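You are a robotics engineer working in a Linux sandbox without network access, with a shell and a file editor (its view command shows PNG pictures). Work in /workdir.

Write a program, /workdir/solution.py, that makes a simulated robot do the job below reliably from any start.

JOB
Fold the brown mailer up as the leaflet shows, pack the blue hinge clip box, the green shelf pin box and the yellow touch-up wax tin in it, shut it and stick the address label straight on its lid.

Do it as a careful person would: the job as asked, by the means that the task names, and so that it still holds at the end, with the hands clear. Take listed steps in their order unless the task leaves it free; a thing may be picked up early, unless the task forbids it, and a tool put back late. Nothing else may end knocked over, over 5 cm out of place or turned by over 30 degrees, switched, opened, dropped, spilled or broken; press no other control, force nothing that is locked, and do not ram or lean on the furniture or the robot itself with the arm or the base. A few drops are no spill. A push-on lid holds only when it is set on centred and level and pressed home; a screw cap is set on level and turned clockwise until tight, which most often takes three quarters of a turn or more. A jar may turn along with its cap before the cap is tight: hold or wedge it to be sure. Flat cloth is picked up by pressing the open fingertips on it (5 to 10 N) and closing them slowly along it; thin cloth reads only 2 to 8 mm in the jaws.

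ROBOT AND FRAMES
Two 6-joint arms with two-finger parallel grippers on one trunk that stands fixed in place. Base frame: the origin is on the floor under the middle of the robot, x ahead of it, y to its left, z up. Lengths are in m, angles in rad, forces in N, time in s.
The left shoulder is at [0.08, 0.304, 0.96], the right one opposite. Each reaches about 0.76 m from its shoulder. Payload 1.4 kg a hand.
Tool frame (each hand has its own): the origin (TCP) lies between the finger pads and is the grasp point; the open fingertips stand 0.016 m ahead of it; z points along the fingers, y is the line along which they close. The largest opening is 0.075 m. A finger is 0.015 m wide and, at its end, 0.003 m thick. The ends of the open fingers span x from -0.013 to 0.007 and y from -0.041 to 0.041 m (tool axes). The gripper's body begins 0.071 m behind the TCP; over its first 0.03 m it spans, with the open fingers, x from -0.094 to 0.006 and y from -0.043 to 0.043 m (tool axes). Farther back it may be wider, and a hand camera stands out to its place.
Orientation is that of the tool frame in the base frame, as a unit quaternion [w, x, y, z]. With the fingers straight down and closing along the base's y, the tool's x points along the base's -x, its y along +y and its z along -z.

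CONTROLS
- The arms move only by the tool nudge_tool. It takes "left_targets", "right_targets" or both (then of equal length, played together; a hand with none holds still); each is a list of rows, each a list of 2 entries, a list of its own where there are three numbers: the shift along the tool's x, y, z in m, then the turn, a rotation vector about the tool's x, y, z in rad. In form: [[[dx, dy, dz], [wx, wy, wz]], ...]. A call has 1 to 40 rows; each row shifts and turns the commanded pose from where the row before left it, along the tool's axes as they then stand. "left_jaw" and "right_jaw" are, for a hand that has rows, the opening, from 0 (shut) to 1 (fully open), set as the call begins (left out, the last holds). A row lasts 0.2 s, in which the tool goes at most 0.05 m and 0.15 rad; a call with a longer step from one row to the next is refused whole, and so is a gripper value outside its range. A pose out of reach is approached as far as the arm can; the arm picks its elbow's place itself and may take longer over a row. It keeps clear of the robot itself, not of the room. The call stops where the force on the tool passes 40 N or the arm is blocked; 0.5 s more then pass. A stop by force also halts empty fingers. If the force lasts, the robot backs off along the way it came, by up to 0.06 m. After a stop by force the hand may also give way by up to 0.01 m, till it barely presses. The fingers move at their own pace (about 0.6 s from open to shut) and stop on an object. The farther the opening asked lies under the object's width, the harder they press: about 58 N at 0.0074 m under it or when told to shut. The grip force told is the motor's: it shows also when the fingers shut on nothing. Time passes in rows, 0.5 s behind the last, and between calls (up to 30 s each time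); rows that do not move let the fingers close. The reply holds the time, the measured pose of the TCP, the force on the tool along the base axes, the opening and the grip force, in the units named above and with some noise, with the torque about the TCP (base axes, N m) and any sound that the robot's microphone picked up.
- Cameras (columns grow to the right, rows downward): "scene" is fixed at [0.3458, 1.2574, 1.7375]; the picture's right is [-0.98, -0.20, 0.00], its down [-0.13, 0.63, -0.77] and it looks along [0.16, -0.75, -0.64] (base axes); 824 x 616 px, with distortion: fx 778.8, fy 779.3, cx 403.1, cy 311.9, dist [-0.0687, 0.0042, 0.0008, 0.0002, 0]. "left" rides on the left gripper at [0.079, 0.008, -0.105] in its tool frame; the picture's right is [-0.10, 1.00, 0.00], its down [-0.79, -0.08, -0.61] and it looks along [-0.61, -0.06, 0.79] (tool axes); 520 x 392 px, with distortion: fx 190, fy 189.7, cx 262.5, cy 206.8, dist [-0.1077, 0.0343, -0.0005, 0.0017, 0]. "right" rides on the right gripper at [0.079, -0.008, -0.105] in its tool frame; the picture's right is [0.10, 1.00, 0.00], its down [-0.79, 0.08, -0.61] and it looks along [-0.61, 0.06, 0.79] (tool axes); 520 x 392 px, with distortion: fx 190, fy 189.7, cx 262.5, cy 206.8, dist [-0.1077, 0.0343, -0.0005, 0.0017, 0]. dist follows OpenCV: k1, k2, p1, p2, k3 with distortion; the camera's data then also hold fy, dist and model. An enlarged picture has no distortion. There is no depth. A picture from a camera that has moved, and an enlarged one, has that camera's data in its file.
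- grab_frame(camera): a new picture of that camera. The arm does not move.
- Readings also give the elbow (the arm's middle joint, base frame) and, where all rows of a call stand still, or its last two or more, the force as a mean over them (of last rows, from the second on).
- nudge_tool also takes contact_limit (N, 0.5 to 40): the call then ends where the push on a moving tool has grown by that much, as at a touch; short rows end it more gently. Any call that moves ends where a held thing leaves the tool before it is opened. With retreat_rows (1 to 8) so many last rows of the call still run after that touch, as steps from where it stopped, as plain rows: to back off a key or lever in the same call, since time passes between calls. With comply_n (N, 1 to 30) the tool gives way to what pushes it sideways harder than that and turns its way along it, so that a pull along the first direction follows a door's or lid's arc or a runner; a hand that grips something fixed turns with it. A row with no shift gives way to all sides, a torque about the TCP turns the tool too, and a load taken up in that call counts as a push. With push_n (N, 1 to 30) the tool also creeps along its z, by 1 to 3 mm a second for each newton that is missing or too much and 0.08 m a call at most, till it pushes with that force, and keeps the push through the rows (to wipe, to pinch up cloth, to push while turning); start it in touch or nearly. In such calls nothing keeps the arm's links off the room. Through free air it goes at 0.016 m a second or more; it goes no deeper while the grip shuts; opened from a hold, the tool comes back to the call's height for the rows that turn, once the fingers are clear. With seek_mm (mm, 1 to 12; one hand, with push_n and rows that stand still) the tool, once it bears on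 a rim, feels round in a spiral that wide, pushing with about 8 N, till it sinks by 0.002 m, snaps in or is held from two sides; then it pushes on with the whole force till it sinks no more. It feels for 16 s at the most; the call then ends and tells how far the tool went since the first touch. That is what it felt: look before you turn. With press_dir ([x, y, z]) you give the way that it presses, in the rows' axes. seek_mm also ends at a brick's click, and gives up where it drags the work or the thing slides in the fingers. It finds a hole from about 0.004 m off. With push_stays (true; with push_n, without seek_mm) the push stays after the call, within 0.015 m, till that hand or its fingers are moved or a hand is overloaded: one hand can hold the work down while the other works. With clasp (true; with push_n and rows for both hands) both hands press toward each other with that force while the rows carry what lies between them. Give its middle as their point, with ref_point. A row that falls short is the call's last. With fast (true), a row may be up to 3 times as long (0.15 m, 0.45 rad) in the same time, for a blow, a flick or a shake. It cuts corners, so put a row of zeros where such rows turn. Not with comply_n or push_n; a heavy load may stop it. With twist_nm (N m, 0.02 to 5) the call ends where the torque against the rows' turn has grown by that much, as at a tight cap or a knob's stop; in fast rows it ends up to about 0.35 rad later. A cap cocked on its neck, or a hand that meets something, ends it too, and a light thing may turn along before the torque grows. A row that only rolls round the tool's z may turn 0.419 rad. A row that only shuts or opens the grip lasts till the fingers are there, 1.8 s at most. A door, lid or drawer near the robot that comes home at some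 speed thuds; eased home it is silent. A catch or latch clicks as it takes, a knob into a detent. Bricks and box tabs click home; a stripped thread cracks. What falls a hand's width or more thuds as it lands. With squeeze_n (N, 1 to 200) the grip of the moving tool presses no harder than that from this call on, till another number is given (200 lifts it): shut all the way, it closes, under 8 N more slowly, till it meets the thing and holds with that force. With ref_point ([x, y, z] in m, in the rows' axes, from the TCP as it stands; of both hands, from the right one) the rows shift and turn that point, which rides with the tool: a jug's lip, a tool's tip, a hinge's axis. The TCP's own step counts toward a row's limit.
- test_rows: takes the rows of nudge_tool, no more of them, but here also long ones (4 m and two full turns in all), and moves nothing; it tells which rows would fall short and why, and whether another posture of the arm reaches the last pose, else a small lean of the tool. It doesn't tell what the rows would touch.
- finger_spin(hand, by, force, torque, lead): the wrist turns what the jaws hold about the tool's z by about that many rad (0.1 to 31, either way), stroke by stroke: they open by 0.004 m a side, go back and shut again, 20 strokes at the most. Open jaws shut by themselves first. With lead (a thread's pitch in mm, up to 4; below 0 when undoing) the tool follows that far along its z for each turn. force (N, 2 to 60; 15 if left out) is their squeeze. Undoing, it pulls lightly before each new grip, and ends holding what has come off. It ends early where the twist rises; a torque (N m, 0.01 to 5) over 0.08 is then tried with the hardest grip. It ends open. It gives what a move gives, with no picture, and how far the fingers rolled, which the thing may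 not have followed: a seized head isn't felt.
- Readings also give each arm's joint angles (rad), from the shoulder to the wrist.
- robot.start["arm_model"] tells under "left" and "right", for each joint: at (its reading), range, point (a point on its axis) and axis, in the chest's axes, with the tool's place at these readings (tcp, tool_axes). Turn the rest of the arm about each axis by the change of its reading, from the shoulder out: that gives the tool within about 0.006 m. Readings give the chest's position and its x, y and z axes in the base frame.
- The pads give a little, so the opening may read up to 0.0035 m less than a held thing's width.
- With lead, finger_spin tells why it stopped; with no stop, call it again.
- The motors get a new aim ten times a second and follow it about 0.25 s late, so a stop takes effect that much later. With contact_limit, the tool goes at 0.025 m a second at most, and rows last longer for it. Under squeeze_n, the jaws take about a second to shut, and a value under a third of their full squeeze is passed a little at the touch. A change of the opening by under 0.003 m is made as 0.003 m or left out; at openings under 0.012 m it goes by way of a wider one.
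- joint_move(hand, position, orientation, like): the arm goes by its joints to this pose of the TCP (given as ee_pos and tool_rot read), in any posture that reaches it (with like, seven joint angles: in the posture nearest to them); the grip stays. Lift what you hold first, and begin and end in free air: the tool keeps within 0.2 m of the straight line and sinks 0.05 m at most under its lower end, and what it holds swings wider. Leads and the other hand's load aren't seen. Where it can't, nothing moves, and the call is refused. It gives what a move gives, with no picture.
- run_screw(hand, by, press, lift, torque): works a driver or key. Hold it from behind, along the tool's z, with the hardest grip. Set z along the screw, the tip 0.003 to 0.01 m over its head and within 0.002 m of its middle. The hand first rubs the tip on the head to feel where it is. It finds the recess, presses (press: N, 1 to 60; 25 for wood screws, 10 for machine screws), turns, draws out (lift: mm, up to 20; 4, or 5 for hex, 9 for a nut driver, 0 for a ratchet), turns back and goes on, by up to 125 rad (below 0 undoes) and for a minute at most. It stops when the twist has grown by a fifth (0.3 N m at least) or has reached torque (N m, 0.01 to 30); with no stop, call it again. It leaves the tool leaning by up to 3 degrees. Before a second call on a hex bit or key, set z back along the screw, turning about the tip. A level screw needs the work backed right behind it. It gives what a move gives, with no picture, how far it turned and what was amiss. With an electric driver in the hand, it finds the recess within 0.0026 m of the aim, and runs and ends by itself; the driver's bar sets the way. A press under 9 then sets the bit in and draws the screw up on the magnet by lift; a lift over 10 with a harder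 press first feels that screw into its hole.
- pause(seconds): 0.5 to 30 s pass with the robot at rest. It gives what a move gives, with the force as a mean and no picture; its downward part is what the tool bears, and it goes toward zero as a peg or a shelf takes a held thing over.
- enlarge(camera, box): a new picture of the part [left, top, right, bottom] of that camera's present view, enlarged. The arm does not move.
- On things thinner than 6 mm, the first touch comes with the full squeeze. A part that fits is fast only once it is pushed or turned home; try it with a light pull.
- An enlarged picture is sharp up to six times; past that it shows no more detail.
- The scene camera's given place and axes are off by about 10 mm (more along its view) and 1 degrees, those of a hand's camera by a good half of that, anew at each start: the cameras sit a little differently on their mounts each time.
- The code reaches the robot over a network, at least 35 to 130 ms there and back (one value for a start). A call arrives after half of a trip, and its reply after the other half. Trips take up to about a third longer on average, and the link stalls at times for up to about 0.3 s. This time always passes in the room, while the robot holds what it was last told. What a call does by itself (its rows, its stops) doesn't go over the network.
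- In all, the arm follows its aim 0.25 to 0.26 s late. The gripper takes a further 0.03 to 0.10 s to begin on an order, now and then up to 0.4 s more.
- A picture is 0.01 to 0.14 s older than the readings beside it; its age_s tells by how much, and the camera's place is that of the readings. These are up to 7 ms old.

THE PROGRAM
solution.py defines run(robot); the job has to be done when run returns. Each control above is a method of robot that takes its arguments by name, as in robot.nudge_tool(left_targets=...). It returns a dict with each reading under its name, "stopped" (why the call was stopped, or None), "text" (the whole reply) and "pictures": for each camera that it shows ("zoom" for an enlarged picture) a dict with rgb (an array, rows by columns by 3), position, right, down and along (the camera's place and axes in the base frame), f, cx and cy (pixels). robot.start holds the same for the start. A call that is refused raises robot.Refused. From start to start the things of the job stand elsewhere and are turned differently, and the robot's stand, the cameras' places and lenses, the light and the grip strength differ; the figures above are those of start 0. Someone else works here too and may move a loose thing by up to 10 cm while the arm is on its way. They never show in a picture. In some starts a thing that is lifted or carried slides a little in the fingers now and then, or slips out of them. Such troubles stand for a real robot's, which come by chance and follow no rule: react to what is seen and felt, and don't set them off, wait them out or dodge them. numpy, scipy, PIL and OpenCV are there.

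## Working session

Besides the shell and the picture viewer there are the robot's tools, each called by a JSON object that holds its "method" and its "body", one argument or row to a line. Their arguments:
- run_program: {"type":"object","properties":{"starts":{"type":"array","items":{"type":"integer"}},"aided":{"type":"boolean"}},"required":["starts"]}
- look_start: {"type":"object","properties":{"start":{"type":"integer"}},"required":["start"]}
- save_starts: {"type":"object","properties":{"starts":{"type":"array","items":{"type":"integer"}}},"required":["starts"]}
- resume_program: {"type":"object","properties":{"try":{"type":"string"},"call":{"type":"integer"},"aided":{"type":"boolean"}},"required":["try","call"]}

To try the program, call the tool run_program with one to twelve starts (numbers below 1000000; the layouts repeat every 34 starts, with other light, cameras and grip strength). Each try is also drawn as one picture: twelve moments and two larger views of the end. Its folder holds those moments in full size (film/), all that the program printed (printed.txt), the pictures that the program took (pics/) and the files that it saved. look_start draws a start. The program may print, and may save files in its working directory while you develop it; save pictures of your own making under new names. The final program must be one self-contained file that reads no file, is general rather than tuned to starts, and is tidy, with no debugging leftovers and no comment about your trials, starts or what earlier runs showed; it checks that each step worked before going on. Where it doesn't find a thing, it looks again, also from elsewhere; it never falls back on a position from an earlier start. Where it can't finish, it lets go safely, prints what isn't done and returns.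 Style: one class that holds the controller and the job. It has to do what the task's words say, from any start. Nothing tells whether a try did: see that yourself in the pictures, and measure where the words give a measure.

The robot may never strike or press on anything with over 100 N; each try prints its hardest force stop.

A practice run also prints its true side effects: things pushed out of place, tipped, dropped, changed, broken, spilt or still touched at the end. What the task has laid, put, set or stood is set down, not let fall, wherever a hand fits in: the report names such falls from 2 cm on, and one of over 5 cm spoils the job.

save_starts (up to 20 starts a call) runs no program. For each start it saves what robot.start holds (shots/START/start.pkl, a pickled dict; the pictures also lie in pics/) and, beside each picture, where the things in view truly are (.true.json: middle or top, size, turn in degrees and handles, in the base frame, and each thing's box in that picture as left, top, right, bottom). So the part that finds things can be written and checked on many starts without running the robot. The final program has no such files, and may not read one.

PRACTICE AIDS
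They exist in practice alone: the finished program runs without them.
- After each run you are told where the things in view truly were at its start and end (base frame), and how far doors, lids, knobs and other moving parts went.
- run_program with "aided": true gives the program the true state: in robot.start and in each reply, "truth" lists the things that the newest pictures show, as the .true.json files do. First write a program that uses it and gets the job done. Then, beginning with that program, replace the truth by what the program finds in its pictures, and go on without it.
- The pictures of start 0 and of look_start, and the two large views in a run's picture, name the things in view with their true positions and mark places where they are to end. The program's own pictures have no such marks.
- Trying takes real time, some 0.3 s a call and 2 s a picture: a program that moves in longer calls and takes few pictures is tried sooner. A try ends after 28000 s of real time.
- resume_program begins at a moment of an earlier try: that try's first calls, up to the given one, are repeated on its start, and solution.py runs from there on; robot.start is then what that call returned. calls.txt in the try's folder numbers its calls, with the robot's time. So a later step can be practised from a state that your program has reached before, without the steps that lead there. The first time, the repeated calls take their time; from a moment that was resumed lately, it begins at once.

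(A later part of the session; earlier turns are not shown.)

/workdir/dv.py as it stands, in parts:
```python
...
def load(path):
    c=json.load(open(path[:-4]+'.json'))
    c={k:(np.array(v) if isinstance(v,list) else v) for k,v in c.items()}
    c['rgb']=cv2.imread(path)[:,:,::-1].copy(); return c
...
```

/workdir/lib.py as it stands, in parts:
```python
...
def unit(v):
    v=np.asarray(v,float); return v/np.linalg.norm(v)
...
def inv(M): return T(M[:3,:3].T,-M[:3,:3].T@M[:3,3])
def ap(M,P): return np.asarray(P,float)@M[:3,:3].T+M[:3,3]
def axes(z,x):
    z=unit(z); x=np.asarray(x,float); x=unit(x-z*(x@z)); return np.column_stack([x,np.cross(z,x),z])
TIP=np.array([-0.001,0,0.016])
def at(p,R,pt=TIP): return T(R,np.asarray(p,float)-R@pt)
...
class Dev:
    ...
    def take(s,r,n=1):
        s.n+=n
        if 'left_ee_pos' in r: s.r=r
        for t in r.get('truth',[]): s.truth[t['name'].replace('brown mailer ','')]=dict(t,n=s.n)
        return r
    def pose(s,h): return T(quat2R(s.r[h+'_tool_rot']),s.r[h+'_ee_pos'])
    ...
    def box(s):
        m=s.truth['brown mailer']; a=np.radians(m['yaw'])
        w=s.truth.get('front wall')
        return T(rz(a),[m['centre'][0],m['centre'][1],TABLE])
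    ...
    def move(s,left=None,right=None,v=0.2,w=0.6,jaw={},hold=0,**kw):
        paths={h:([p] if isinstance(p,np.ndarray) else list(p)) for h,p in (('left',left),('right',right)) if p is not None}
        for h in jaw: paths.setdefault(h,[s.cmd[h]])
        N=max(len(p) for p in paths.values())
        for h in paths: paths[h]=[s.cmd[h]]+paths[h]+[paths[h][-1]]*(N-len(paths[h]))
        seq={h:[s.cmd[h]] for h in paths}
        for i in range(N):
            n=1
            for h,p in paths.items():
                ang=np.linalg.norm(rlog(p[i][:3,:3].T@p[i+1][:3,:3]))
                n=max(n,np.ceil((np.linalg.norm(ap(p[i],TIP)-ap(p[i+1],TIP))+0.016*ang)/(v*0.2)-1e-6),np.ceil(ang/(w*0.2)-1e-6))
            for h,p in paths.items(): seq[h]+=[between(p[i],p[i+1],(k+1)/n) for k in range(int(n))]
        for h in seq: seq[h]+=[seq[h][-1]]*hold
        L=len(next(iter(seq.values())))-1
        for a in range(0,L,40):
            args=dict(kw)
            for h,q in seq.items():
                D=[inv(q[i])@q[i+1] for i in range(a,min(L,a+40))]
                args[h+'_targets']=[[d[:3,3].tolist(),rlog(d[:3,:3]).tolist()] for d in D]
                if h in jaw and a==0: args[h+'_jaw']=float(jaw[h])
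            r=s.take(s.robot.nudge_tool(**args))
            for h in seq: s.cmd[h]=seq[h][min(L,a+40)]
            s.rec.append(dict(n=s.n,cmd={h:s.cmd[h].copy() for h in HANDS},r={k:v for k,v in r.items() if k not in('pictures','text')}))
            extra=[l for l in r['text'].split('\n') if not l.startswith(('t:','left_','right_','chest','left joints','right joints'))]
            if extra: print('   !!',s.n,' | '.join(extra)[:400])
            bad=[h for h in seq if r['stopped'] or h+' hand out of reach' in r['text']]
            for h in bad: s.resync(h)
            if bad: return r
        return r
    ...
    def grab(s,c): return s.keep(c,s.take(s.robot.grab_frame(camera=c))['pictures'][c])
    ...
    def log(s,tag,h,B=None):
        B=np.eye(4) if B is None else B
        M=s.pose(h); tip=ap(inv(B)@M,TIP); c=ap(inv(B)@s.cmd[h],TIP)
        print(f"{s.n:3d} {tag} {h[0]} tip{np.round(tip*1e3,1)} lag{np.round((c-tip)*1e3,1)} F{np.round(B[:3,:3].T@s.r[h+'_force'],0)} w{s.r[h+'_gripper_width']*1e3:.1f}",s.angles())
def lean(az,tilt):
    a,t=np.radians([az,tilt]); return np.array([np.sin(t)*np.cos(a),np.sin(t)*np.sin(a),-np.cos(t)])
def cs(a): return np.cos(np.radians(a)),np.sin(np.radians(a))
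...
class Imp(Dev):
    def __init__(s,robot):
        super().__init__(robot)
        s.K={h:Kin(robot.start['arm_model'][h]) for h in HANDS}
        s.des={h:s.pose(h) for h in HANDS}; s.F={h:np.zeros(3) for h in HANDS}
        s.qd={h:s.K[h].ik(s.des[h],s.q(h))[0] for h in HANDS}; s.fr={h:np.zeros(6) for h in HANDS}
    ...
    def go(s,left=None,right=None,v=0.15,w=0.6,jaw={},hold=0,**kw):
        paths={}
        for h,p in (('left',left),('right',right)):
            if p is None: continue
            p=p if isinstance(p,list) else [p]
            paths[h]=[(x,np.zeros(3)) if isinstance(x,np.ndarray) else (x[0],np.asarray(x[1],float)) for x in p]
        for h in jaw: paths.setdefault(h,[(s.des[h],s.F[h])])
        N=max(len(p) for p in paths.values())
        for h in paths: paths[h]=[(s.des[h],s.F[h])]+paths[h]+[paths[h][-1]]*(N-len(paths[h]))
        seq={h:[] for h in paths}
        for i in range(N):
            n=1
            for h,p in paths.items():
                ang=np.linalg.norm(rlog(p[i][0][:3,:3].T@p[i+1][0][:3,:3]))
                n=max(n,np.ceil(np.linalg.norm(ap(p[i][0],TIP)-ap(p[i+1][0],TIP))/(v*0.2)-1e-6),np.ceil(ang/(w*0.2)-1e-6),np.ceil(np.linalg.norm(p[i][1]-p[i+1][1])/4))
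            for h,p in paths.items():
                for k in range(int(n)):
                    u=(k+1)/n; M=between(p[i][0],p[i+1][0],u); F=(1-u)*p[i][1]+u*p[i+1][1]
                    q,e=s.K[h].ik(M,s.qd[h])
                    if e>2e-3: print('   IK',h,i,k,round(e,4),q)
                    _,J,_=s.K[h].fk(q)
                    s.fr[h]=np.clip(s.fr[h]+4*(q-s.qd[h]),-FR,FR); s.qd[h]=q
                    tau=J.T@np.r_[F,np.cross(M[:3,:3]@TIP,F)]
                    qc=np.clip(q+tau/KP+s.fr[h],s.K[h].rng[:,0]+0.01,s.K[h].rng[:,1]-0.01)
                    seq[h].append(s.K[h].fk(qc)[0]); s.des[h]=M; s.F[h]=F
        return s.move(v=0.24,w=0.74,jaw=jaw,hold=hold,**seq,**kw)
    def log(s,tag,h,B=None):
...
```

View /workdir/v/a.png

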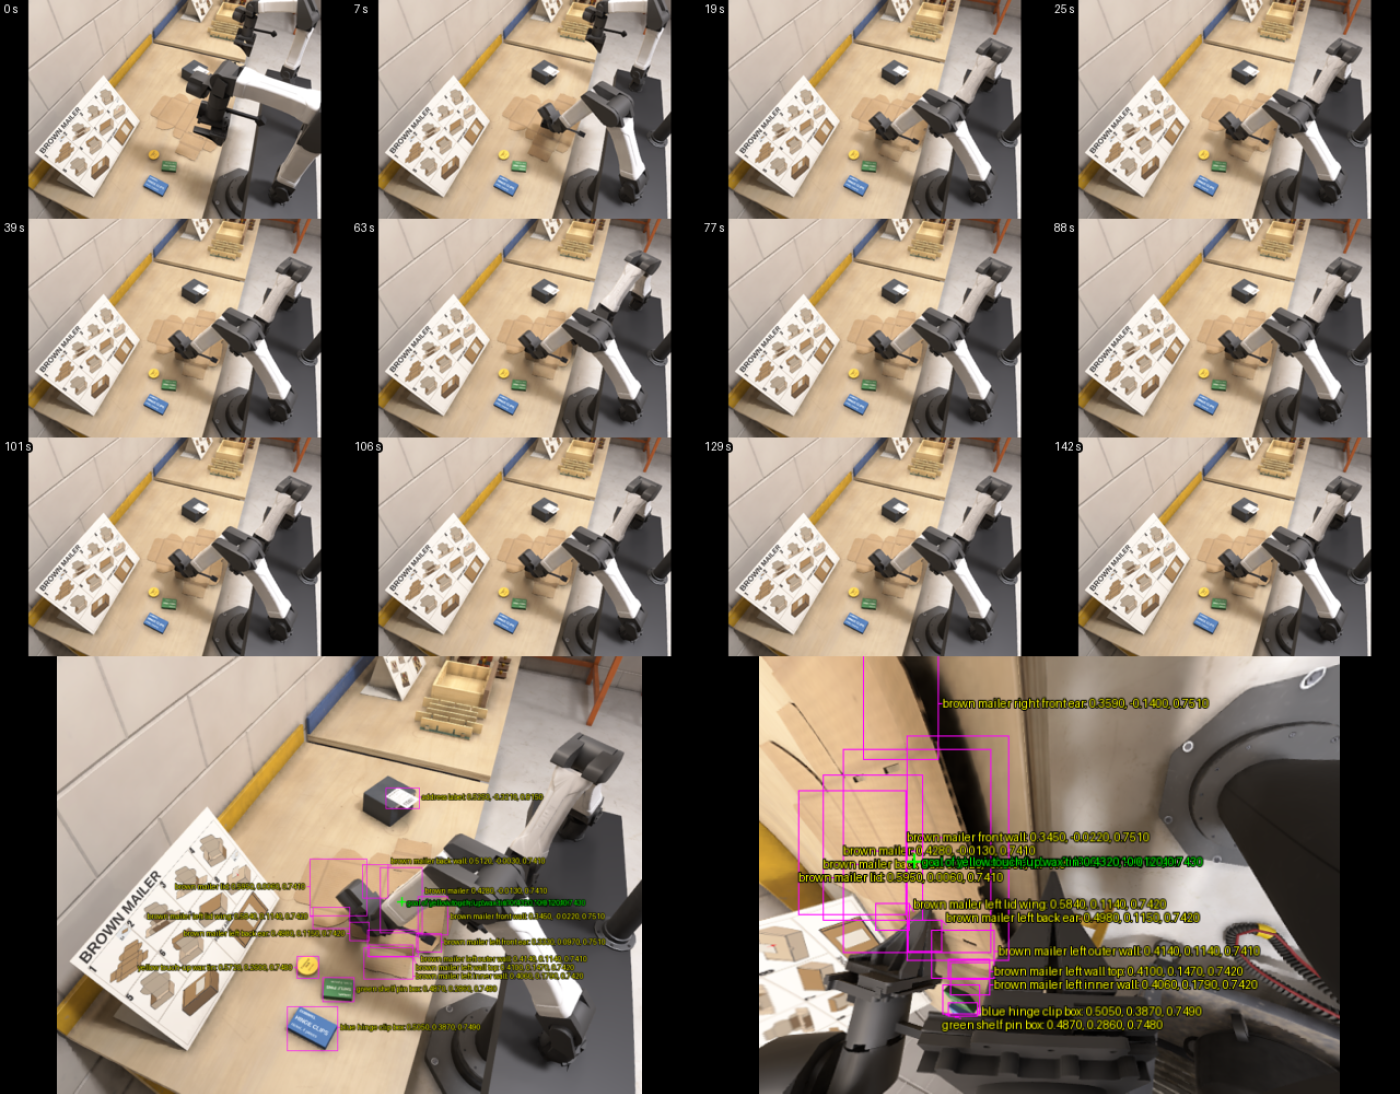

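```bash
cd /workdir; cat > exp6.py <<'EOF'
def run(robot):
    d=Imp(robot); d.scene=d.grab('scene'); B=d.box(); Rb=B[:3,:3]
    RL=axes(lean(0,45),[0,-1,0])
    L=lambda x,y,z,F=(0,0,0):(B@at([x,y,z],RL),Rb@F)
    d.go(left=L(0,0,0.04),jaw={'left':0,'right':0}); d.go(left=[L(0,0.0,0.003),L(0,0.0,0.003,(0,0,-7)),L(0,-0.04,0.003,(0,-2,-7)),L(0,-0.04,0.003),L(0,-0.04,0.03)],v=0.05)
    B=d.box(); Rb=B[:3,:3]
    X=0.025
    Rr=lambda y,z,t,F=(0,0,0):(B@at([X,y,z],axes(lean(90,t),[1,0,0])),Rb@F)
    def P(b,r=0.048):
        c,s=cs(b); f=np.interp(b,[0,40,170],[2,3.5,6]); return Rr(-0.0555-r*c-0.003*s,0.0015+r*s-0.003*c,np.interp(b,[20,70,120],[25,42,30]),(0,f*s,f*c))
    def O(b,r=0.055):
        c,s=cs(b); return Rr(-0.0555-r*c,0.0015+r*s,40)
    d.go(left=L(X,0.035,0.02),right=[Rr(-0.135,0.1,25),Rr(-0.135,0.0,25)])
    d.go(left=[L(X,0.035,0.003),L(X,0.035,0.003,(0,-2,-25))],right=Rr(-0.135,-0.018,25),v=0.05)
    d.go(right=Rr(-0.112,-0.018,25,(0,3,0)),v=0.05)
    d.go(right=Rr(-0.110,0.003,25,(0,4,2)),v=0.05)
    lo=10
    for a,t in ((70,0),(90,0),(90,15),(110,0),(130,0),(150,0),(170,0),(180,0)):
        d.go(right=[P(b) for b in range(lo,a+1,10)],v=0.1,hold=2)
        if t: d.take(robot.pause(seconds=t))
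        m=d.truth['front wall']['now']; d.log('p','right',B)
        d.go(right=[O(b) for b in range(a,29,-20)]+[Rr(-0.125,0.015,35)],v=0.15); r=d.truth['front wall']['now']
        print(a,t,'max',m,'rest',r); lo=20
        B=d.box(); Rb=B[:3,:3]
EOF
./mk exp6.py
```

```text
(no output)
```

{"method": "run_program", "body": {
  "starts": [32],
  "aided": true
}}

```text
start 32: the program ran to its end; ended at 76 s after 24 calls; force stops 0; side effects: none; picture: runs/021_start32/film.png
truly, at the start (base frame, m): brown mailer middle [0.418, -0.009, 0.741], turned -96.0 degrees; blue hinge clip box middle [0.505, 0.387, 0.749], turned 174.0 degrees; brown mailer inside top [0.422, -0.01, 0.743], turned -96.0 degrees; green shelf pin box middle [0.487, 0.286, 0.748], turned 15.0 degrees; yellow touch-up wax tin middle [0.572, 0.26, 0.748], turned -102.0 degrees; address label middle [0.525, -0.321, 0.815], turned -111.0 degrees; brown mailer left front ear middle [0.347, 0.118, 0.741], turned to -0.0 degrees (shut 90.0, open 0.0); brown mailer left inner wall middle [0.438, 0.183, 0.741], turned to 0.0 degrees (shut 90.0, open 0.0); brown mailer left wall top middle [0.434, 0.151, 0.741], turned to 0.0 degrees (shut 90.0, open 0.0); brown mailer right inner wall middle [0.399, -0.202, 0.741], turned to 0.0 degrees (shut 90.0, open 0.0); brown mailer left outer wall middle [0.431, 0.118, 0.741], turned to -0.0 degrees (shut 90.0, open 0.0); label feeder middle [0.565, -0.336, 0.777], turned -111.0 degrees; brown mailer right wall top middle [0.403, -0.17, 0.741], turned to 0.0 degrees (shut 90.0, open 0.0); brown mailer right front ear middle [0.323, -0.12, 0.741], turned to -0.0 degrees (shut 90.0, open 0.0); brown mailer front wall middle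 [0.334, -0.001, 0.741], turned to 0.0 degrees (shut 90.0, open 0.0); brown mailer left back ear middle [0.513, 0.101, 0.741], turned to 0.0 degrees (shut 90.0, open 0.0)
truly, at the end (base frame, m): brown mailer middle [0.427, -0.005, 0.742], turned -94.0 degrees; blue hinge clip box middle [0.505, 0.387, 0.749], turned 174.0 degrees; brown mailer inside top [0.431, -0.005, 0.743], turned -94.0 degrees; green shelf pin box middle [0.487, 0.286, 0.748], turned 15.0 degrees; yellow touch-up wax tin middle [0.572, 0.26, 0.748], turned -102.0 degrees; address label middle [0.525, -0.321, 0.815], turned -111.0 degrees; brown mailer front wall middle [0.343, 0.001, 0.742], turned to 0.0 degrees (shut 90.0, open 0.0); brown mailer back wall middle [0.512, -0.011, 0.742], turned to 0.0 degrees (shut 90.0, open 0.0); brown mailer right front ear middle [0.335, -0.118, 0.742], turned to 0.0 degrees (shut 90.0, open 0.0); brown mailer right outer wall middle [0.418, -0.133, 0.742], turned to 0.0 degrees (shut 90.0, open 0.0); brown mailer right back ear middle [0.502, -0.13, 0.742], turned to 0.0 degrees (shut 90.0, open 0.0); brown mailer left outer wall middle [0.436, 0.123, 0.742], turned to 0.0 degrees (shut 90.0, open 0.0); brown mailer right wall top middle [0.416, -0.166, 0.742], turned to 0.0 degrees (shut 90.0, open 0.0); brown mailer left back ear middle [0.519, 0.108, 0.742], turned to 0.0 degrees (shut 90.0, open 0.0); brown mailer left front ear middle [0.352, 0.12, 0.742], turned to 0.0 degrees (shut 90.0, open 0.0); brown mailer lid middle [0.595, -0.017, 0.742], turned to -0.0 degrees (shut 90.0, open 0.0)
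truly, parts that move: brown mailer left front ear turns from 90 (shut) to 0 (open) degrees: -0 at the start, -0 to -0 on the way, 0 at the end; brown mailer left inner wall turns from 90 (shut) to 0 (open) degrees: 0 at the start, 0 to 0 on the way, -0 at the end; brown mailer left wall top turns from 90 (shut) to 0 (open) degrees: 0 at the start, 0 to 0 on the way, 0 at the end; brown mailer right inner wall turns from 90 (shut) to 0 (open) degrees: 0 at the start, 0 to 0 on the way, 0 at the end; brown mailer left outer wall turns from 90 (shut) to 0 (open) degrees: -0 at the start, -0 to -0 on the way, 0 at the end; brown mailer right wall top turns from 90 (shut) to 0 (open) degrees: 0 at the start, 0 to 0 on the way, 0 at the end; brown mailer right front ear turns from 90 (shut) to 0 (open) degrees: -0 at the start, -0 to -0 on the way, 0 at the end; brown mailer front wall turns from 90 (shut) to 0 (open) degrees: 0 at the start, 0 to 0 on the way, 0 at the end
   !! 5 right hand out of reach, approached as far as the arm can: row 2 (row 2: the arm would meet the robot's body; short by 0.005 m and 0.0 rad)
  8 p r tip[24 -61 57] err[-0.8 13.4 11.3] F[0.2 0.4 -0.7]  box=[0.409, -0.008, 0.742] -95.0 t0
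   !! 9 right hand out of reach, approached as far as the arm can: row 5 (row 5: the arm would meet the robot's body; short by 0.015 m and 0.052 rad)
70 0 max 0.0 rest 0.0
 10 p r tip[28 -47 53] err[3.3 11.6 3.6] F[0.2 0.1 0.1]  box=[0.409, -0.008, 0.742] -95.0 t0
90 0 max 0.0 rest 0.0
 13 p r tip[28 -46 54] err[2.9 12.8 4.0] F[0.1 -0.4 0.6]  box=[0.409, -0.008, 0.742] -95.0 t0
90 15 max 0.0 rest 0.0
 15 p r tip[28 -32 47] err[3.3 10.0 -1.1] F[0.0 0.0 0.7]  box=[0.409, -0.008, 0.742] -95.0 t0
110 0 max 0.0 rest 0.0
 17 p r tip[27 -25 34] err[2.1 1.6 -6.3] F[0.4 1.3 -0.5]  box=[0.409, -0.008, 0.742] -95.0 t0
130 0 max 0.0 rest 0.0
 19 p r tip[33 -20 9] err[8.4 -5.0 -18.8] F[0.0 -0.4 1.4]  box=[0.409, -0.008, 0.741] -95.0 t0
150 0 max 0.0 rest 0.0
 21 p r tip[34 -20 3] err[8.8 -11.7 -9.8] F[-0.2 2.0 -4.6]  box=[0.411, -0.008, 0.741] -95.0 t0
170 0 max 0.0 rest 0.0
 23 p r tip[34 -22 2] err[9.2 -14.1 -2.7] F[-0.6 3.3 -7.9]  box=[0.417, -0.007, 0.741] -94.0 t0
180 0 max 0.0 rest 0.0
```

```bash
cd /workdir; cat > exp6.py <<'EOF'
def run(robot):
    d=Imp(robot); d.scene=d.grab('scene'); B=d.box(); Rb=B[:3,:3]
    RL=axes(lean(10,40),[0,-1,0])
    L=lambda x,y,z,F=(0,0,0):(B@at([x,y,z],RL),Rb@F)
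    Y=-0.077
    Rr=lambda x,z,t,F=(0,0,0):(B@at([x,Y,z],axes(lean(180,t),[0,-1,0])),Rb@F)
    d.go(left=L(-0.06,Y,0.1),right=Rr(0.16,0.1,15),jaw={'left':0,'right':0})
    d.go(left=L(-0.06,Y,0.01),right=Rr(0.16,0.01,15))
    d.go(left=[L(-0.06,Y,0.003),L(-0.06,Y,0.003,(0,0,-20))],right=[Rr(0.16,0,15),Rr(0.16,0,15,(0,0,-3))],v=0.03)
    zt=ap(inv(B)@d.pose('right'),TIP)[2]
    d.go(right=[Rr(0.148,zt,15,(-3,0,-3)),Rr(0.148,zt,15,(-6,0,-3))],left=L(-0.06,Y,0.003,(3,0,-20)),v=0.03)
    r0=ap(inv(B)@d.pose('right'),TIP)[0]-0.0947
    def A(a,N=6,dr=0):
        c,s=cs(a); return Rr(0.0947+(r0+dr)*c,zt+(r0+dr)*s,15-min(a,35),(-N*c-0.12*N*s,0,-N*s+0.12*N*c))
    d.go(right=[A(b) for b in range(5,31,5)],v=0.05); m=d.truth['right front ear']['now']
    d.go(right=[A(30,0,0.015),Rr(0.165,0.02,15),Rr(0.165,0.01,50)],left=L(-0.06,Y,0.003,(0,0,-20)),v=0.1); print(m,d.truth['right front ear']['now'])
    d.go(right=[Rr(0.165,0,50,(0,0,-2)),Rr(0.138,0,50,(0,0,-2))],v=0.05); d.log('under','right',B)
    def P(b,r=0.042):
        c,s=cs(b); f=1.5; return Rr(0.0947+r*c+0.003*s,0.0015+r*s-0.003*c,np.interp(b,[100,160],[50,25]),(-f*s,0,f*c))
    def O(b,r=0.05):
        c,s=cs(b); return Rr(0.0947+r*c,0.0015+r*s,50)
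    lo=10
    for a,t in ((50,0),(70,0),(90,0),(90,15),(110,0),(130,0),(150,0),(170,0),(190,0),(190,10)):
        d.go(right=[P(b) for b in range(lo,a+1,10)],v=0.1,hold=2)
        if t: d.take(robot.pause(seconds=t))
        m=d.truth['right front ear']['now']; d.log('p','right',B)
        d.go(right=[O(b) for b in range(min(a,160),9,-20)]+[Rr(0.16,0.005,50)],v=0.15); r=d.truth['right front ear']['now']
        print(a,t,'max',m,'rest',r)
    for t in (5,25,30):
        d.take(robot.pause(seconds=t)); print(d.truth['right front ear']['now'])
EOF
./mk exp6.py
```

```text
(no output)
```

{"method": "run_program", "body": {
  "starts": [32],
  "aided": true
}}

```text
start 32: the program ran to its end; ended at 163 s after 33 calls; force stops 1, the hardest at 40 N; side effects: sp box front is still touched; picture: runs/022_start32/film.png
truly, at the start (base frame, m): brown mailer middle [0.418, -0.009, 0.741], turned -96.0 degrees; blue hinge clip box middle [0.505, 0.387, 0.749], turned 174.0 degrees; brown mailer inside top [0.422, -0.01, 0.743], turned -96.0 degrees; green shelf pin box middle [0.487, 0.286, 0.748], turned 15.0 degrees; yellow touch-up wax tin middle [0.572, 0.26, 0.748], turned -102.0 degrees; address label middle [0.525, -0.321, 0.815], turned -111.0 degrees; brown mailer left front ear middle [0.347, 0.118, 0.741], turned to -0.0 degrees (shut 90.0, open 0.0); brown mailer left inner wall middle [0.438, 0.183, 0.741], turned to 0.0 degrees (shut 90.0, open 0.0); brown mailer left wall top middle [0.434, 0.151, 0.741], turned to 0.0 degrees (shut 90.0, open 0.0); brown mailer right inner wall middle [0.399, -0.202, 0.741], turned to 0.0 degrees (shut 90.0, open 0.0); brown mailer left outer wall middle [0.431, 0.118, 0.741], turned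 to -0.0 degrees (shut 90.0, open 0.0); label feeder middle [0.565, -0.336, 0.777], turned -111.0 degrees; brown mailer right wall top middle [0.403, -0.17, 0.741], turned to 0.0 degrees (shut 90.0, open 0.0); brown mailer right front ear middle [0.323, -0.12, 0.741], turned to -0.0 degrees (shut 90.0, open 0.0); brown mailer front wall middle [0.334, -0.001, 0.741], turned to 0.0 degrees (shut 90.0, open 0.0); brown mailer left back ear middle [0.513, 0.101, 0.741], turned to 0.0 degrees (shut 90.0, open 0.0)
truly, at the end (base frame, m): brown mailer middle [0.419, 0.0, 0.742], turned -96.0 degrees; blue hinge clip box middle [0.505, 0.387, 0.749], turned 174.0 degrees; brown mailer inside top [0.423, -0.001, 0.743], turned -96.0 degrees; green shelf pin box middle [0.487, 0.286, 0.748], turned 15.0 degrees; yellow touch-up wax tin middle [0.572, 0.26, 0.748], turned -102.0 degrees; address label middle [0.525, -0.321, 0.815], turned -111.0 degrees; brown mailer left front ear middle [0.35, 0.128, 0.742], turned to 0.0 degrees (shut 90.0, open 0.0); brown mailer front wall middle [0.335, 0.009, 0.741], turned to -0.0 degrees (shut 90.0, open 0.0); brown mailer right inner wall middle [0.398, -0.192, 0.742], turned to -0.0 degrees (shut 90.0, open 0.0); brown mailer right wall top middle [0.401, -0.16, 0.742], turned to -0.0 degrees (shut 90.0, open 0.0); brown mailer right front ear middle [0.326, -0.079, 0.765], turned to 103.6 degrees (shut 90.0, open 0.0); brown mailer right outer wall middle [0.405, -0.127, 0.742], turned to 0.0 degrees (shut 90.0, open 0.0); brown mailer left outer wall middle [0.434, 0.127, 0.742], turned to 0.0 degrees (shut 90.0, open 0.0); brown mailer left wall top middle [0.438, 0.16, 0.742], turned to -0.0 degrees (shut 90.0, open 0.0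); brown mailer left inner wall middle [0.441, 0.192, 0.742], turned to -0.0 degrees (shut 90.0, open 0.0); brown mailer right back ear middle [0.489, -0.128, 0.742], turned to 0.0 degrees (shut 90.0, open 0.0)
truly, parts that move: brown mailer left front ear turns from 90 (shut) to 0 (open) degrees: -0 at the start, -0 to -0 on the way, 0 at the end; brown mailer left inner wall turns from 90 (shut) to 0 (open) degrees: 0 at the start, 0 to 0 on the way, -0 at the end; brown mailer left wall top turns from 90 (shut) to 0 (open) degrees: 0 at the start, 0 to 0 on the way, -0 at the end; brown mailer right inner wall turns from 90 (shut) to 0 (open) degrees: 0 at the start, 0 to 0 on the way, -0 at the end; brown mailer left outer wall turns from 90 (shut) to 0 (open) degrees: -0 at the start, -0 to -0 on the way, 0 at the end; brown mailer right wall top turns from 90 (shut) to 0 (open) degrees: 0 at the start, 0 to 0 on the way, -0 at the end; brown mailer right front ear turns from 90 (shut) to 0 (open) degrees: -0 at the start, -0 to 172 on the way, 103.6 at the end; brown mailer front wall turns from 90 (shut) to 0 (open) degrees: 0 at the start, 0 to 0 on the way, -0 at the end
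   !! 8 stops so far: 1, the hardest at 40 N | stopped in row 4 (right hand): the force on the tool passed its limit at 40 N (the readings are from after the stop); the commanded pose is now the measured one
  8 under r tip[151 -73 5] err[0.0 0.0 0.0] F[0.1 0.1 0.1] rfe=6 box=[0.418, -0.01, 0.742] -96.0 t0
   !! 9 stops so far: 1, the hardest at 40 N
  9 p r tip[126 -81 29] err[1.8 -3.9 -2.8] F[-1.3 0.6 2.0] rfe=6 box=[0.419, -0.007, 0.742] -96.0 t0
   !! 10 stops so far: 1, the hardest at 40 N
50 0 max 6.0 rest 6.0
   !! 11 stops so far: 1, the hardest at 40 N
 11 p r tip[111 -79 40] err[-0.7 -1.8 -0.3] F[-0.3 0.2 1.2] rfe=7 box=[0.419, -0.006, 0.742] -96.0 t0
   !! 12 stops so far: 1, the hardest at 40 N
70 0 max 6.9 rest 6.9
   !! 13 stops so far: 1, the hardest at 40 N
 13 p r tip[97 -79 41] err[-0.9 -2.2 -2.4] F[0.4 0.2 1.6] rfe=7 box=[0.419, -0.005, 0.742] -96.0 t0
   !! 14 stops so far: 1, the hardest at 40 N
90 0 max 6.7 rest 6.7
   !! 15 stops so far: 1, the hardest at 40 N
 16 p r tip[96 -78 42] err[-1.5 -1.4 -1.1] F[0.1 0.3 1.2] rfe=7 box=[0.418, -0.004, 0.742] -96.0 t0
   !! 17 stops so far: 1, the hardest at 40 N
90 15 max 7.0 rest 7.0
   !! 18 stops so far: 1, the hardest at 40 N
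 18 p r tip[86 -79 36] err[2.4 -2.5 -5.7] F[-0.7 0.1 1.4] rfe=95 box=[0.419, -0.001, 0.742] -96.0 t0
   !! 19 stops so far: 1, the hardest at 40 N
110 0 max 94.8 rest 48.0
   !! 20 stops so far: 1, the hardest at 40 N
 20 p r tip[74 -81 28] err[3.8 -3.7 -8.0] F[-0.5 0.0 1.2] rfe=118 box=[0.419, -0.001, 0.742] -96.0 t0
   !! 21 stops so far: 1, the hardest at 40 N
130 0 max 118.4 rest 61.5
   !! 22 stops so far: 1, the hardest at 40 N
 22 p r tip[62 -79 18] err[1.8 -2.5 -7.1] F[0.3 0.2 1.1] rfe=148 box=[0.419, -0.001, 0.742] -96.0 t0
   !! 23 stops so far: 1, the hardest at 40 N
150 0 max 147.5 rest 79.2
   !! 24 stops so far: 1, the hardest at 40 N
 24 p r tip[57 -79 7] err[3.5 -1.6 -4.6] F[-0.6 -0.0 -0.9] rfe=172 box=[0.419, -0.001, 0.742] -96.0 t0
   !! 25 stops so far: 1, the hardest at 40 N
170 0 max 172.0 rest 93.0
   !! 26 stops so far: 1, the hardest at 40 N
 26 p r tip[58 -78 6] err[5.2 -1.5 8.8] F[-4.3 0.3 -8.2] rfe=172 box=[0.419, -0.001, 0.742] -96.0 t0
   !! 27 stops so far: 1, the hardest at 40 N
190 0 max 172.0 rest 98.7
   !! 28 stops so far: 1, the hardest at 40 N
 29 p r tip[58 -78 6] err[5.4 -1.0 8.7] F[-5.0 0.3 -9.6] rfe=172 box=[0.419, 0.0, 0.742] -96.0 t0
   !! 30 stops so far: 1, the hardest at 40 N
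190 10 max 172.0 rest 103.7
103.7
103.7
103.6
```

```bash
cd /workdir; head -3 runs/022_start32/printed.txt | cut -c1-200
cat > exp7.py <<'EOF'
def run(robot):
    d=Imp(robot); d.scene=d.grab('scene'); B=d.box(); Rb=B[:3,:3]
    def trial(h,name,Y,X0,hx,N,rel,jaw,follow):
        B=d.box(); Rb=B[:3,:3]; o='left' if h=='right' else 'right'; sg=1 if h=='right' else -1
        RL=axes(lean(90-80*sg,40),[0,-1,0])
        L=lambda z,F=(0,0,0):(B@at([-0.05*sg,Y,z],RL),Rb@F)
        def Rr(x,z,t,F=(0,0,0)):
            R=axes(unit(lean(90+90*sg,t)+[0,0.2*(Y>0.1),0]),[0,-1,0]); pt=TIP+[0,sg*np.sign(R[0,1])*(jaw*0.0375),0]
            return (B@at([x*sg,Y,z],R,pt),Rb@(np.array(F)*[sg,1,1]))
        def tip():
            R=Rr(0,0,rel)[0]; pt=TIP+[0,sg*np.sign((inv(B)@R)[0,1])*(jaw*0.0375),0]; return ap(inv(B)@d.pose(h),pt)*[sg,1,1]
        d.go(**{o:L(0.08),h:Rr(X0+0.013,0.08,rel)},jaw={o:0,h:jaw},v=0.2)
        d.go(**{o:[L(0.012),L(0.003),L(0.003,(0,0,-18))],h:[Rr(X0+0.013,0.01,rel),Rr(X0+0.013,0,rel),Rr(X0+0.013,0,rel,(0,0,-3))]},v=0.08)
        zt=tip()[2]
        d.go(**{h:[Rr(X0+0.001,zt,rel,(-3,0,-3)),Rr(X0+0.001,zt,rel,(-N,0,-2))]},v=0.03)
        r0=tip()[0]-hx; out=[]
        def A(a,N=N,dr=0):
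            c,s=cs(a); return Rr(hx+(r0+dr)*c,zt+(r0+dr)*s,rel-follow*a,(-N*c-0.7*s*(N>0),0,-N*s+0.7*c*(N>0)))
        for a in (15,30,45,60):
            d.go(**{h:[A(b) for b in range(a-10,a+1,5)]},v=0.06); t=tip(); now=d.truth[name]['now']
            out.append(f'{np.degrees(np.arctan2(t[2]-zt,t[0]-hx)):.0f}/{now:.0f}')
            if np.hypot(t[2]-zt,t[0]-hx)<r0-0.008: break
        d.go(**{h:[A(a,0,0.02),Rr(X0+0.02,0.09,10)]},v=0.15); d.go(**{o:[L(0.003),L(0.08)]})
        print(name,N,rel,jaw,follow,'r0 %.1f'%(r0*1e3),out,'rest',d.truth[name]['now'])
    trial('right','right front ear',-0.077,0.147,0.0947,3.5,15,0,0.7)
    trial('right','right back ear',0.077,0.147,0.0947,5,10,0.4,0.7)
    trial('left','left front ear',-0.077,0.147,0.0947,5,0,0,0.5)
    trial('left','left back ear',0.077,0.147,0.0947,5,20,0.4,0)
    trial('right','right lid wing',0.18,0.137,0.087,7,10,0.4,0.7)
    trial('left','left lid wing',0.18,0.137,0.087,7,5,0,0.5)
EOF
./mk exp7.py
```

```text
24.7 6.3
   !! 8 stops so far: 1, the hardest at 40 N | stopped in row 4 (right hand): the force on the tool passed its limit at 40 N (the readings are from after the stop); the commanded pose is now the measu
  8 under r tip[151 -73 5] err[0.0 0.0 0.0] F[0.1 0.1 0.1] rfe=6 box=[0.418, -0.01, 0.742] -96.0 t0
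```

{"method": "run_program", "body": {
  "starts": [32],
  "aided": true
}}

```text
start 32: the program ran to its end; ended at 87 s after 49 calls; force stops 0; side effects: none; picture: runs/023_start32/film.png
truly, at the start (base frame, m): brown mailer middle [0.418, -0.009, 0.741], turned -96.0 degrees; blue hinge clip box middle [0.505, 0.387, 0.749], turned 174.0 degrees; brown mailer inside top [0.422, -0.01, 0.743], turned -96.0 degrees; green shelf pin box middle [0.487, 0.286, 0.748], turned 15.0 degrees; yellow touch-up wax tin middle [0.572, 0.26, 0.748], turned -102.0 degrees; address label middle [0.525, -0.321, 0.815], turned -111.0 degrees; brown mailer left front ear middle [0.347, 0.118, 0.741], turned to -0.0 degrees (shut 90.0, open 0.0); brown mailer left inner wall middle [0.438, 0.183, 0.741], turned to 0.0 degrees (shut 90.0, open 0.0); brown mailer left wall top middle [0.434, 0.151, 0.741], turned to 0.0 degrees (shut 90.0, open 0.0); brown mailer right inner wall middle [0.399, -0.202, 0.741], turned to 0.0 degrees (shut 90.0, open 0.0); brown mailer left outer wall middle [0.431, 0.118, 0.741], turned to -0.0 degrees (shut 90.0, open 0.0); label feeder middle [0.565, -0.336, 0.777], turned -111.0 degrees; brown mailer right wall top middle [0.403, -0.17, 0.741], turned to 0.0 degrees (shut 90.0, open 0.0); brown mailer right front ear middle [0.323, -0.12, 0.741], turned to -0.0 degrees (shut 90.0, open 0.0); brown mailer front wall middle [0.334, -0.001, 0.741], turned to 0.0 degrees (shut 90.0, open 0.0); brown mailer left back ear middle [0.513, 0.101, 0.741], turned to 0.0 degrees (shut 90.0, open 0.0)
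truly, at the end (base frame, m): brown mailer middle [0.416, -0.007, 0.742], turned -96.0 degrees; blue hinge clip box middle [0.505, 0.387, 0.749], turned 174.0 degrees; brown mailer inside top [0.42, -0.008, 0.743], turned -96.0 degrees; green shelf pin box middle [0.487, 0.286, 0.748], turned 15.0 degrees; yellow touch-up wax tin middle [0.572, 0.26, 0.748], turned -102.0 degrees; address label middle [0.525, -0.321, 0.815], turned -111.0 degrees; brown mailer right lid wing middle [0.574, -0.132, 0.742], turned to 0.5 degrees (shut 90.0, open 0.0); brown mailer lid middle [0.584, -0.024, 0.742], turned to 0.0 degrees (shut 90.0, open 0.0); brown mailer right back ear middle [0.488, -0.134, 0.746], turned to 11.1 degrees (shut 90.0, open 0.0); brown mailer left back ear middle [0.511, 0.103, 0.747], turned to 12.9 degrees (shut 90.0, open 0.0); brown mailer left lid wing middle [0.595, 0.084, 0.742], turned to 0.0 degrees (shut 90.0, open 0.0); brown mailer back wall middle [0.501, -0.016, 0.742], turned to -0.0 degrees (shut 90.0, open 0.0); brown mailer tuck flap middle [0.663, -0.032, 0.742], turned to 0.0 degrees (shut 90.0, open 0.0); brown mailer left wall top middle [0.432, 0.153, 0.742], turned to -0.0 degrees (shut 90.0, open 0.0); brown mailer left inner wall middle [0.436, 0.185, 0.742], turned to -0.0 degrees (shut 90.0, open 0.0); brown mailer left outer wall middle [0.429, 0.12, 0.742], turned to 0.0 degrees (shut 90.0, open 0.0)
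truly, parts that move: brown mailer left front ear turns from 90 (shut) to 0 (open) degrees: -0 at the start, -0 to 49.1 on the way, 20.4 at the end; brown mailer left inner wall turns from 90 (shut) to 0 (open) degrees: 0 at the start, 0 to 0 on the way, -0 at the end; brown mailer left wall top turns from 90 (shut) to 0 (open) degrees: 0 at the start, 0 to 0 on the way, -0 at the end; brown mailer right inner wall turns from 90 (shut) to 0 (open) degrees: 0 at the start, 0 to 0 on the way, -0 at the end; brown mailer left outer wall turns from 90 (shut) to 0 (open) degrees: -0 at the start, -0 to -0 on the way, 0 at the end; brown mailer right wall top turns from 90 (shut) to 0 (open) degrees: 0 at the start, 0 to 0 on the way, -0 at the end; brown mailer right front ear turns from 90 (shut) to 0 (open) degrees: -0 at the start, -0 to 13.3 on the way, 6 at the end; brown mailer front wall turns from 90 (shut) to 0 (open) degrees: 0 at the start, 0 to 0 on the way, 0 at the end
ht 0 1 0.1019 [0.1847 1.7073 0.0349 1.3378 0.9571 0.4392]
   IK right 0 2 0.1335 [0.1846 1.7687 0.0349 1.3745 0.9565 0.4375]
   IK right 0 3 0.1593 [0.1845 1.8218 0.0349 1.4034 0.956  0.4361]
   IK right 0 4 0.1782 [0.1844 1.8664 0.0349 1.4192 0.9555 0.4351]
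   IK left 1 0 0.0309 [0.2846 1.3449 0.5568 1.0003 1.5221 0.1961]
   IK right 1 0 0.1877 [0.1843 1.8923 0.0349 1.4228 0.9552 0.4346]
   IK left 2 0 0.0309 [0.2846 1.3449 0.5568 1.0003 1.5221 0.1961]
   IK left 2 1 0.0309 [0.2846 1.3449 0.5568 1.0003 1.5221 0.1961]
   IK left 2 2 0.0309 [0.2846 1.3449 0.5568 1.0003 1.5221 0.1961]
   IK left 2 3 0.0309 [0.2846 1.3449 0.5568 1.0003 1.5221 0.1961]
   IK left 2 4 0.0309 [0.2846 1.3449 0.5568 1.0003 1.5221 0.1961]
   IK right 2 0 0.1877 [0.1843 1.8923 0.0349 1.4228 0.9552 0.4346]
   IK right 2 1 0.1877 [0.1843 1.8923 0.0349 1.4228 0.9552 0.4346]
   IK right 2 2 0.1877 [0.1843 1.8923 0.0349 1.4228 0.9552 0.4346]
   IK right 2 3 0.1877 [0.1843 1.8923 0.0349 1.4228 0.9552 0.4346]
   IK right 2 4 0.1877 [0.1843 1.8923 0.0349 1.4228 0.9552 0.4346]
   IK left 0 0 0.0315 [0.2913 1.3453 0.5568 0.9992 1.5236 0.2027]
   IK left 0 1 0.0321 [0.298  1.3456 0.5568 0.998  1.525  0.2093]
   IK left 0 2 0.0327 [0.3047 1.346  0.5568 0.9968 1.5264 0.2159]
   IK left 1 0 0.0327 [0.3047 1.346  0.5568 0.9968 1.5264 0.2159]
   IK left 1 1 0.0327 [0.3047 1.346  0.5568 0.9968 1.5264 0.2159]
   IK left 0 0 0.0369 [0.3361 1.3389 0.5568 1.0096 1.5743 0.2367]
   IK left 1 0 0.0395 [0.3502 1.3322 0.5568 1.0246 1.6183 0.2408]
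   IK left 2 0 0.0423 [0.3647 1.3262 0.5568 1.0395 1.6623 0.2457]
   IK left 0 0 0.0404 [0.349  1.3213 0.5568 1.0446 1.6594 0.2302]
   IK left 0 1 0.0386 [0.3331 1.3163 0.5568 1.0497 1.6566 0.2146]
   IK left 1 0 0.0371 [0.3041 1.2707 0.5568 1.0805 1.5817 0.2021]
   IK left 1 1 0.037 [0.2747 1.2268 0.5568 1.1115 1.5059 0.1903]
   IK left 1 2 0.0382 [0.2451 1.1849 0.5568 1.1424 1.4296 0.1796]
   IK right 0 0 0.1877 [0.1843 1.8923 0.0349 1.4228 0.9552 0.4346]
   IK right 0 1 0.1877 [0.1843 1.8923 0.0349 1.4228 0.9552 0.4346]
   IK right 0 2 0.1877 [0.1843 1.8923 0.0349 1.4228 0.9552 0.4346]
   IK right 0 3 0.1877 [0.1843 1.8923 0.0349 1.4228 0.9552 0.4346]
   IK right 0 4 0.1877 [0.1843 1.8923 0.0349 1.4228 0.9552 0.4346]
   IK right 1 0 0.1541 [0.1845 1.8106 0.0349 1.398  0.9561 0.4364]
   IK right 1 1 0.0982 [0.1847 1.7001 0.0349 1.3337 0.9572 0.4394]
   IK right 1 2 0.0401 [0.1848 1.5804 0.0349 1.2816 0.958  0.4425]
left lid wing 7 5 0 0.5 r0 40.4 ['91/0'] rest 0.0
```

```bash
cd /workdir; grep -v "IK " runs/023_start32/printed.txt | cut -c1-200; python3 - <<'EOF'
import pickle,numpy as np
np.set_printoptions(precision=3,suppress=True,linewidth=200)
s=pickle.load(open('shots/32/start.pkl','rb'))
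for k,v in s['arm_model']['right'].items(): print(k,np.array(v).tolist())
EOF
```

```text
right front ear 3.5 15 0 0.7 r0 52.1 ['14/13', '29/6', '61/6'] rest 6.0
right back ear 5 10 0.4 0.7 r0 47.0 ['14/11', '24/21', '38/34', '53/11'] rest 11.1
left front ear 5 0 0 0.5 r0 51.9 ['13/11', '27/23', '40/36', '53/49'] rest 20.4
left back ear 5 20 0.4 0 r0 47.4 ['9/7', '21/18', '26/22', '40/36'] rest 12.9
right lid wing 7 10 0.4 0.7 r0 44.1 ['9/5', '63/-0'] rest 0.0
left lid wing 7 5 0 0.5 r0 40.4 ['91/0'] rest 0.0
at [-0.42656, 0.10472, 0.0, 1.82143, 1.21126, 1.58179, -0.42412]
range [[-2.58309, 3.01942], [-1.53589, 2.05949], [0.0, 0.0], [0.03491, 3.05433], [-1.53589, 1.53589], [0.03491, 3.10669], [-2.05949, 2.05949]]
point [[0.06, -0.3, -0.0409], [0.0782, -0.3083, 0.0], [0.0782, -0.3083, 0.0], [0.1033, -0.3197, 0.2626], [0.3315, -0.4233, 0.2336], [0.3677, -0.4398, 0.1597], [0.3317, -0.4239, 0.1243]]
axis [[0.0, 0.0, 1.0], [0.4137, 0.9104, 0.0], [0.0, 0.0, 0.0], [0.4137, 0.9104, 0.0], [0.4137, 0.9104, 0.0], [-0.9104, 0.4137, -0.0042], [-0.0007, -0.0118, -0.9999]]
slides [False, False, False, False, False, False, False]
tcp [0.2876, -0.4253, -0.0067]
tool_axes [[-1.0, 0.0024, 0.0007], [0.0024, 0.9999, -0.0118], [-0.0007, -0.0118, -0.9999]]
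```

```bash
cd /workdir
sed -i "s/if e>2e-3: print('   IK',h,i,k,round(e,4),q)/if e>2e-3 and s.warn!=(s.n,h): s.warn=(s.n,h); print('   IK',s.n,h,i,round(e,4),q)/; s/s.K={h:Kin/s.warn=None; s.K={h:Kin/" lib.py
sed -i "s/'chest','left joints'/'stops so far: 1\\\\n','chest','left joints'/; s/if extra: print/if [l for l in extra if not l.startswith('stops so far')]: print/" lib.py
cat > exp7.py <<'EOF'
def run(robot):
    d=Imp(robot); d.scene=d.grab('scene'); B=d.box(); Rb=B[:3,:3]
    h,o,name,Y,X0,hx,sg='left','right','left front ear',-0.077,0.147,0.0947,-1
    RL=axes(lean(90-80*sg,40),[0,-1,0])
    L=lambda z,F=(0,0,0):(B@at([-0.05*sg,Y,z],RL),Rb@F)
    Rr=lambda x,z,t,F=(0,0,0):(B@at([x*sg,Y,z],axes(lean(90+90*sg,t),[0,-1,0])),Rb@(np.array(F)*[sg,1,1]))
    tip=lambda:ap(inv(B)@d.pose(h),TIP)*[sg,1,1]
    now=lambda:d.truth[name]['now']
    d.go(**{o:L(0.08),h:Rr(X0+0.013,0.08,0)},jaw={o:0,h:0},v=0.2)
    d.go(**{o:[L(0.012),L(0.003),L(0.003,(0,0,-22))],h:[Rr(X0+0.013,0.01,0),Rr(X0+0.013,0,0),Rr(X0+0.013,0,0,(0,0,-3))]},v=0.08)
    zt=tip()[2]
    d.go(**{h:[Rr(X0+0.001,zt,0,(-3,0,-3)),Rr(X0+0.001,zt,0,(-5,0,-2))]},v=0.03); r0=tip()[0]-hx
    def A(a,N=5,dr=0):
        c,s=cs(a); return Rr(hx+(r0+dr)*c,zt+(r0+dr)*s,-0.5*a,(-N*c-0.7*s*(N>0),0,-N*s+0.7*c*(N>0)))
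    d.go(**{h:[A(b) for b in range(5,56,5)]},v=0.06); m=now()
    d.go(**{h:[A(55,0,0.02),Rr(0.165,0.03,20),Rr(0.165,0.006,48)]}); print(m,now())
    def P(b,r=0.042,f=1.2):
        c,s=cs(b); return Rr(hx+r*c+0.003*s,0.0015+r*s-0.003*c,np.interp(b,[100,160],[48,25]),(-f*s,0,f*c))
    def fold(a,t=0,f=1.2):
        d.go(**{h:[Rr(0.15,0.005,48)]+[P(b) for b in range(10,a+1,10)]+[P(a,f=f)]},v=0.15)
        if t: d.take(robot.pause(seconds=t))
        m=now(); d.go(**{h:[P(b,0.046,0) for b in range(a,9,-20)]+[Rr(0.16,0.006,48)]},v=0.2); print('fold',a,t,f,'max',m,'rest',now())
    def flatten(a):
        d.go(**{h:[Rr(0.17,0.09,10),Rr(0.07,0.09,-10),Rr(0.07,0.035,-10)]+[Rr(hx+0.04*cs(b)[0],0.003+0.04*cs(b)[1],-10) for b in range(120,a-1,-10)]},v=0.15,hold=2)
        m=now(); d.go(**{h:[Rr(0.1,0.04,-10),Rr(0.07,0.06,-10),Rr(0.08,0.09,0),Rr(0.17,0.09,20),Rr(0.165,0.006,48)]},v=0.2); print('flatten min',m,'rest',now())
    fold(100); fold(100); fold(100,20); flatten(0); fold(100); fold(170,0,0.5); fold(170,0,0.5); fold(170,10,0.5); fold(170,0,15); fold(170,20,15); fold(170,20,30); flatten(60); flatten(0); fold(100)
EOF
./mk exp7.py
```

```text
(no output)
```

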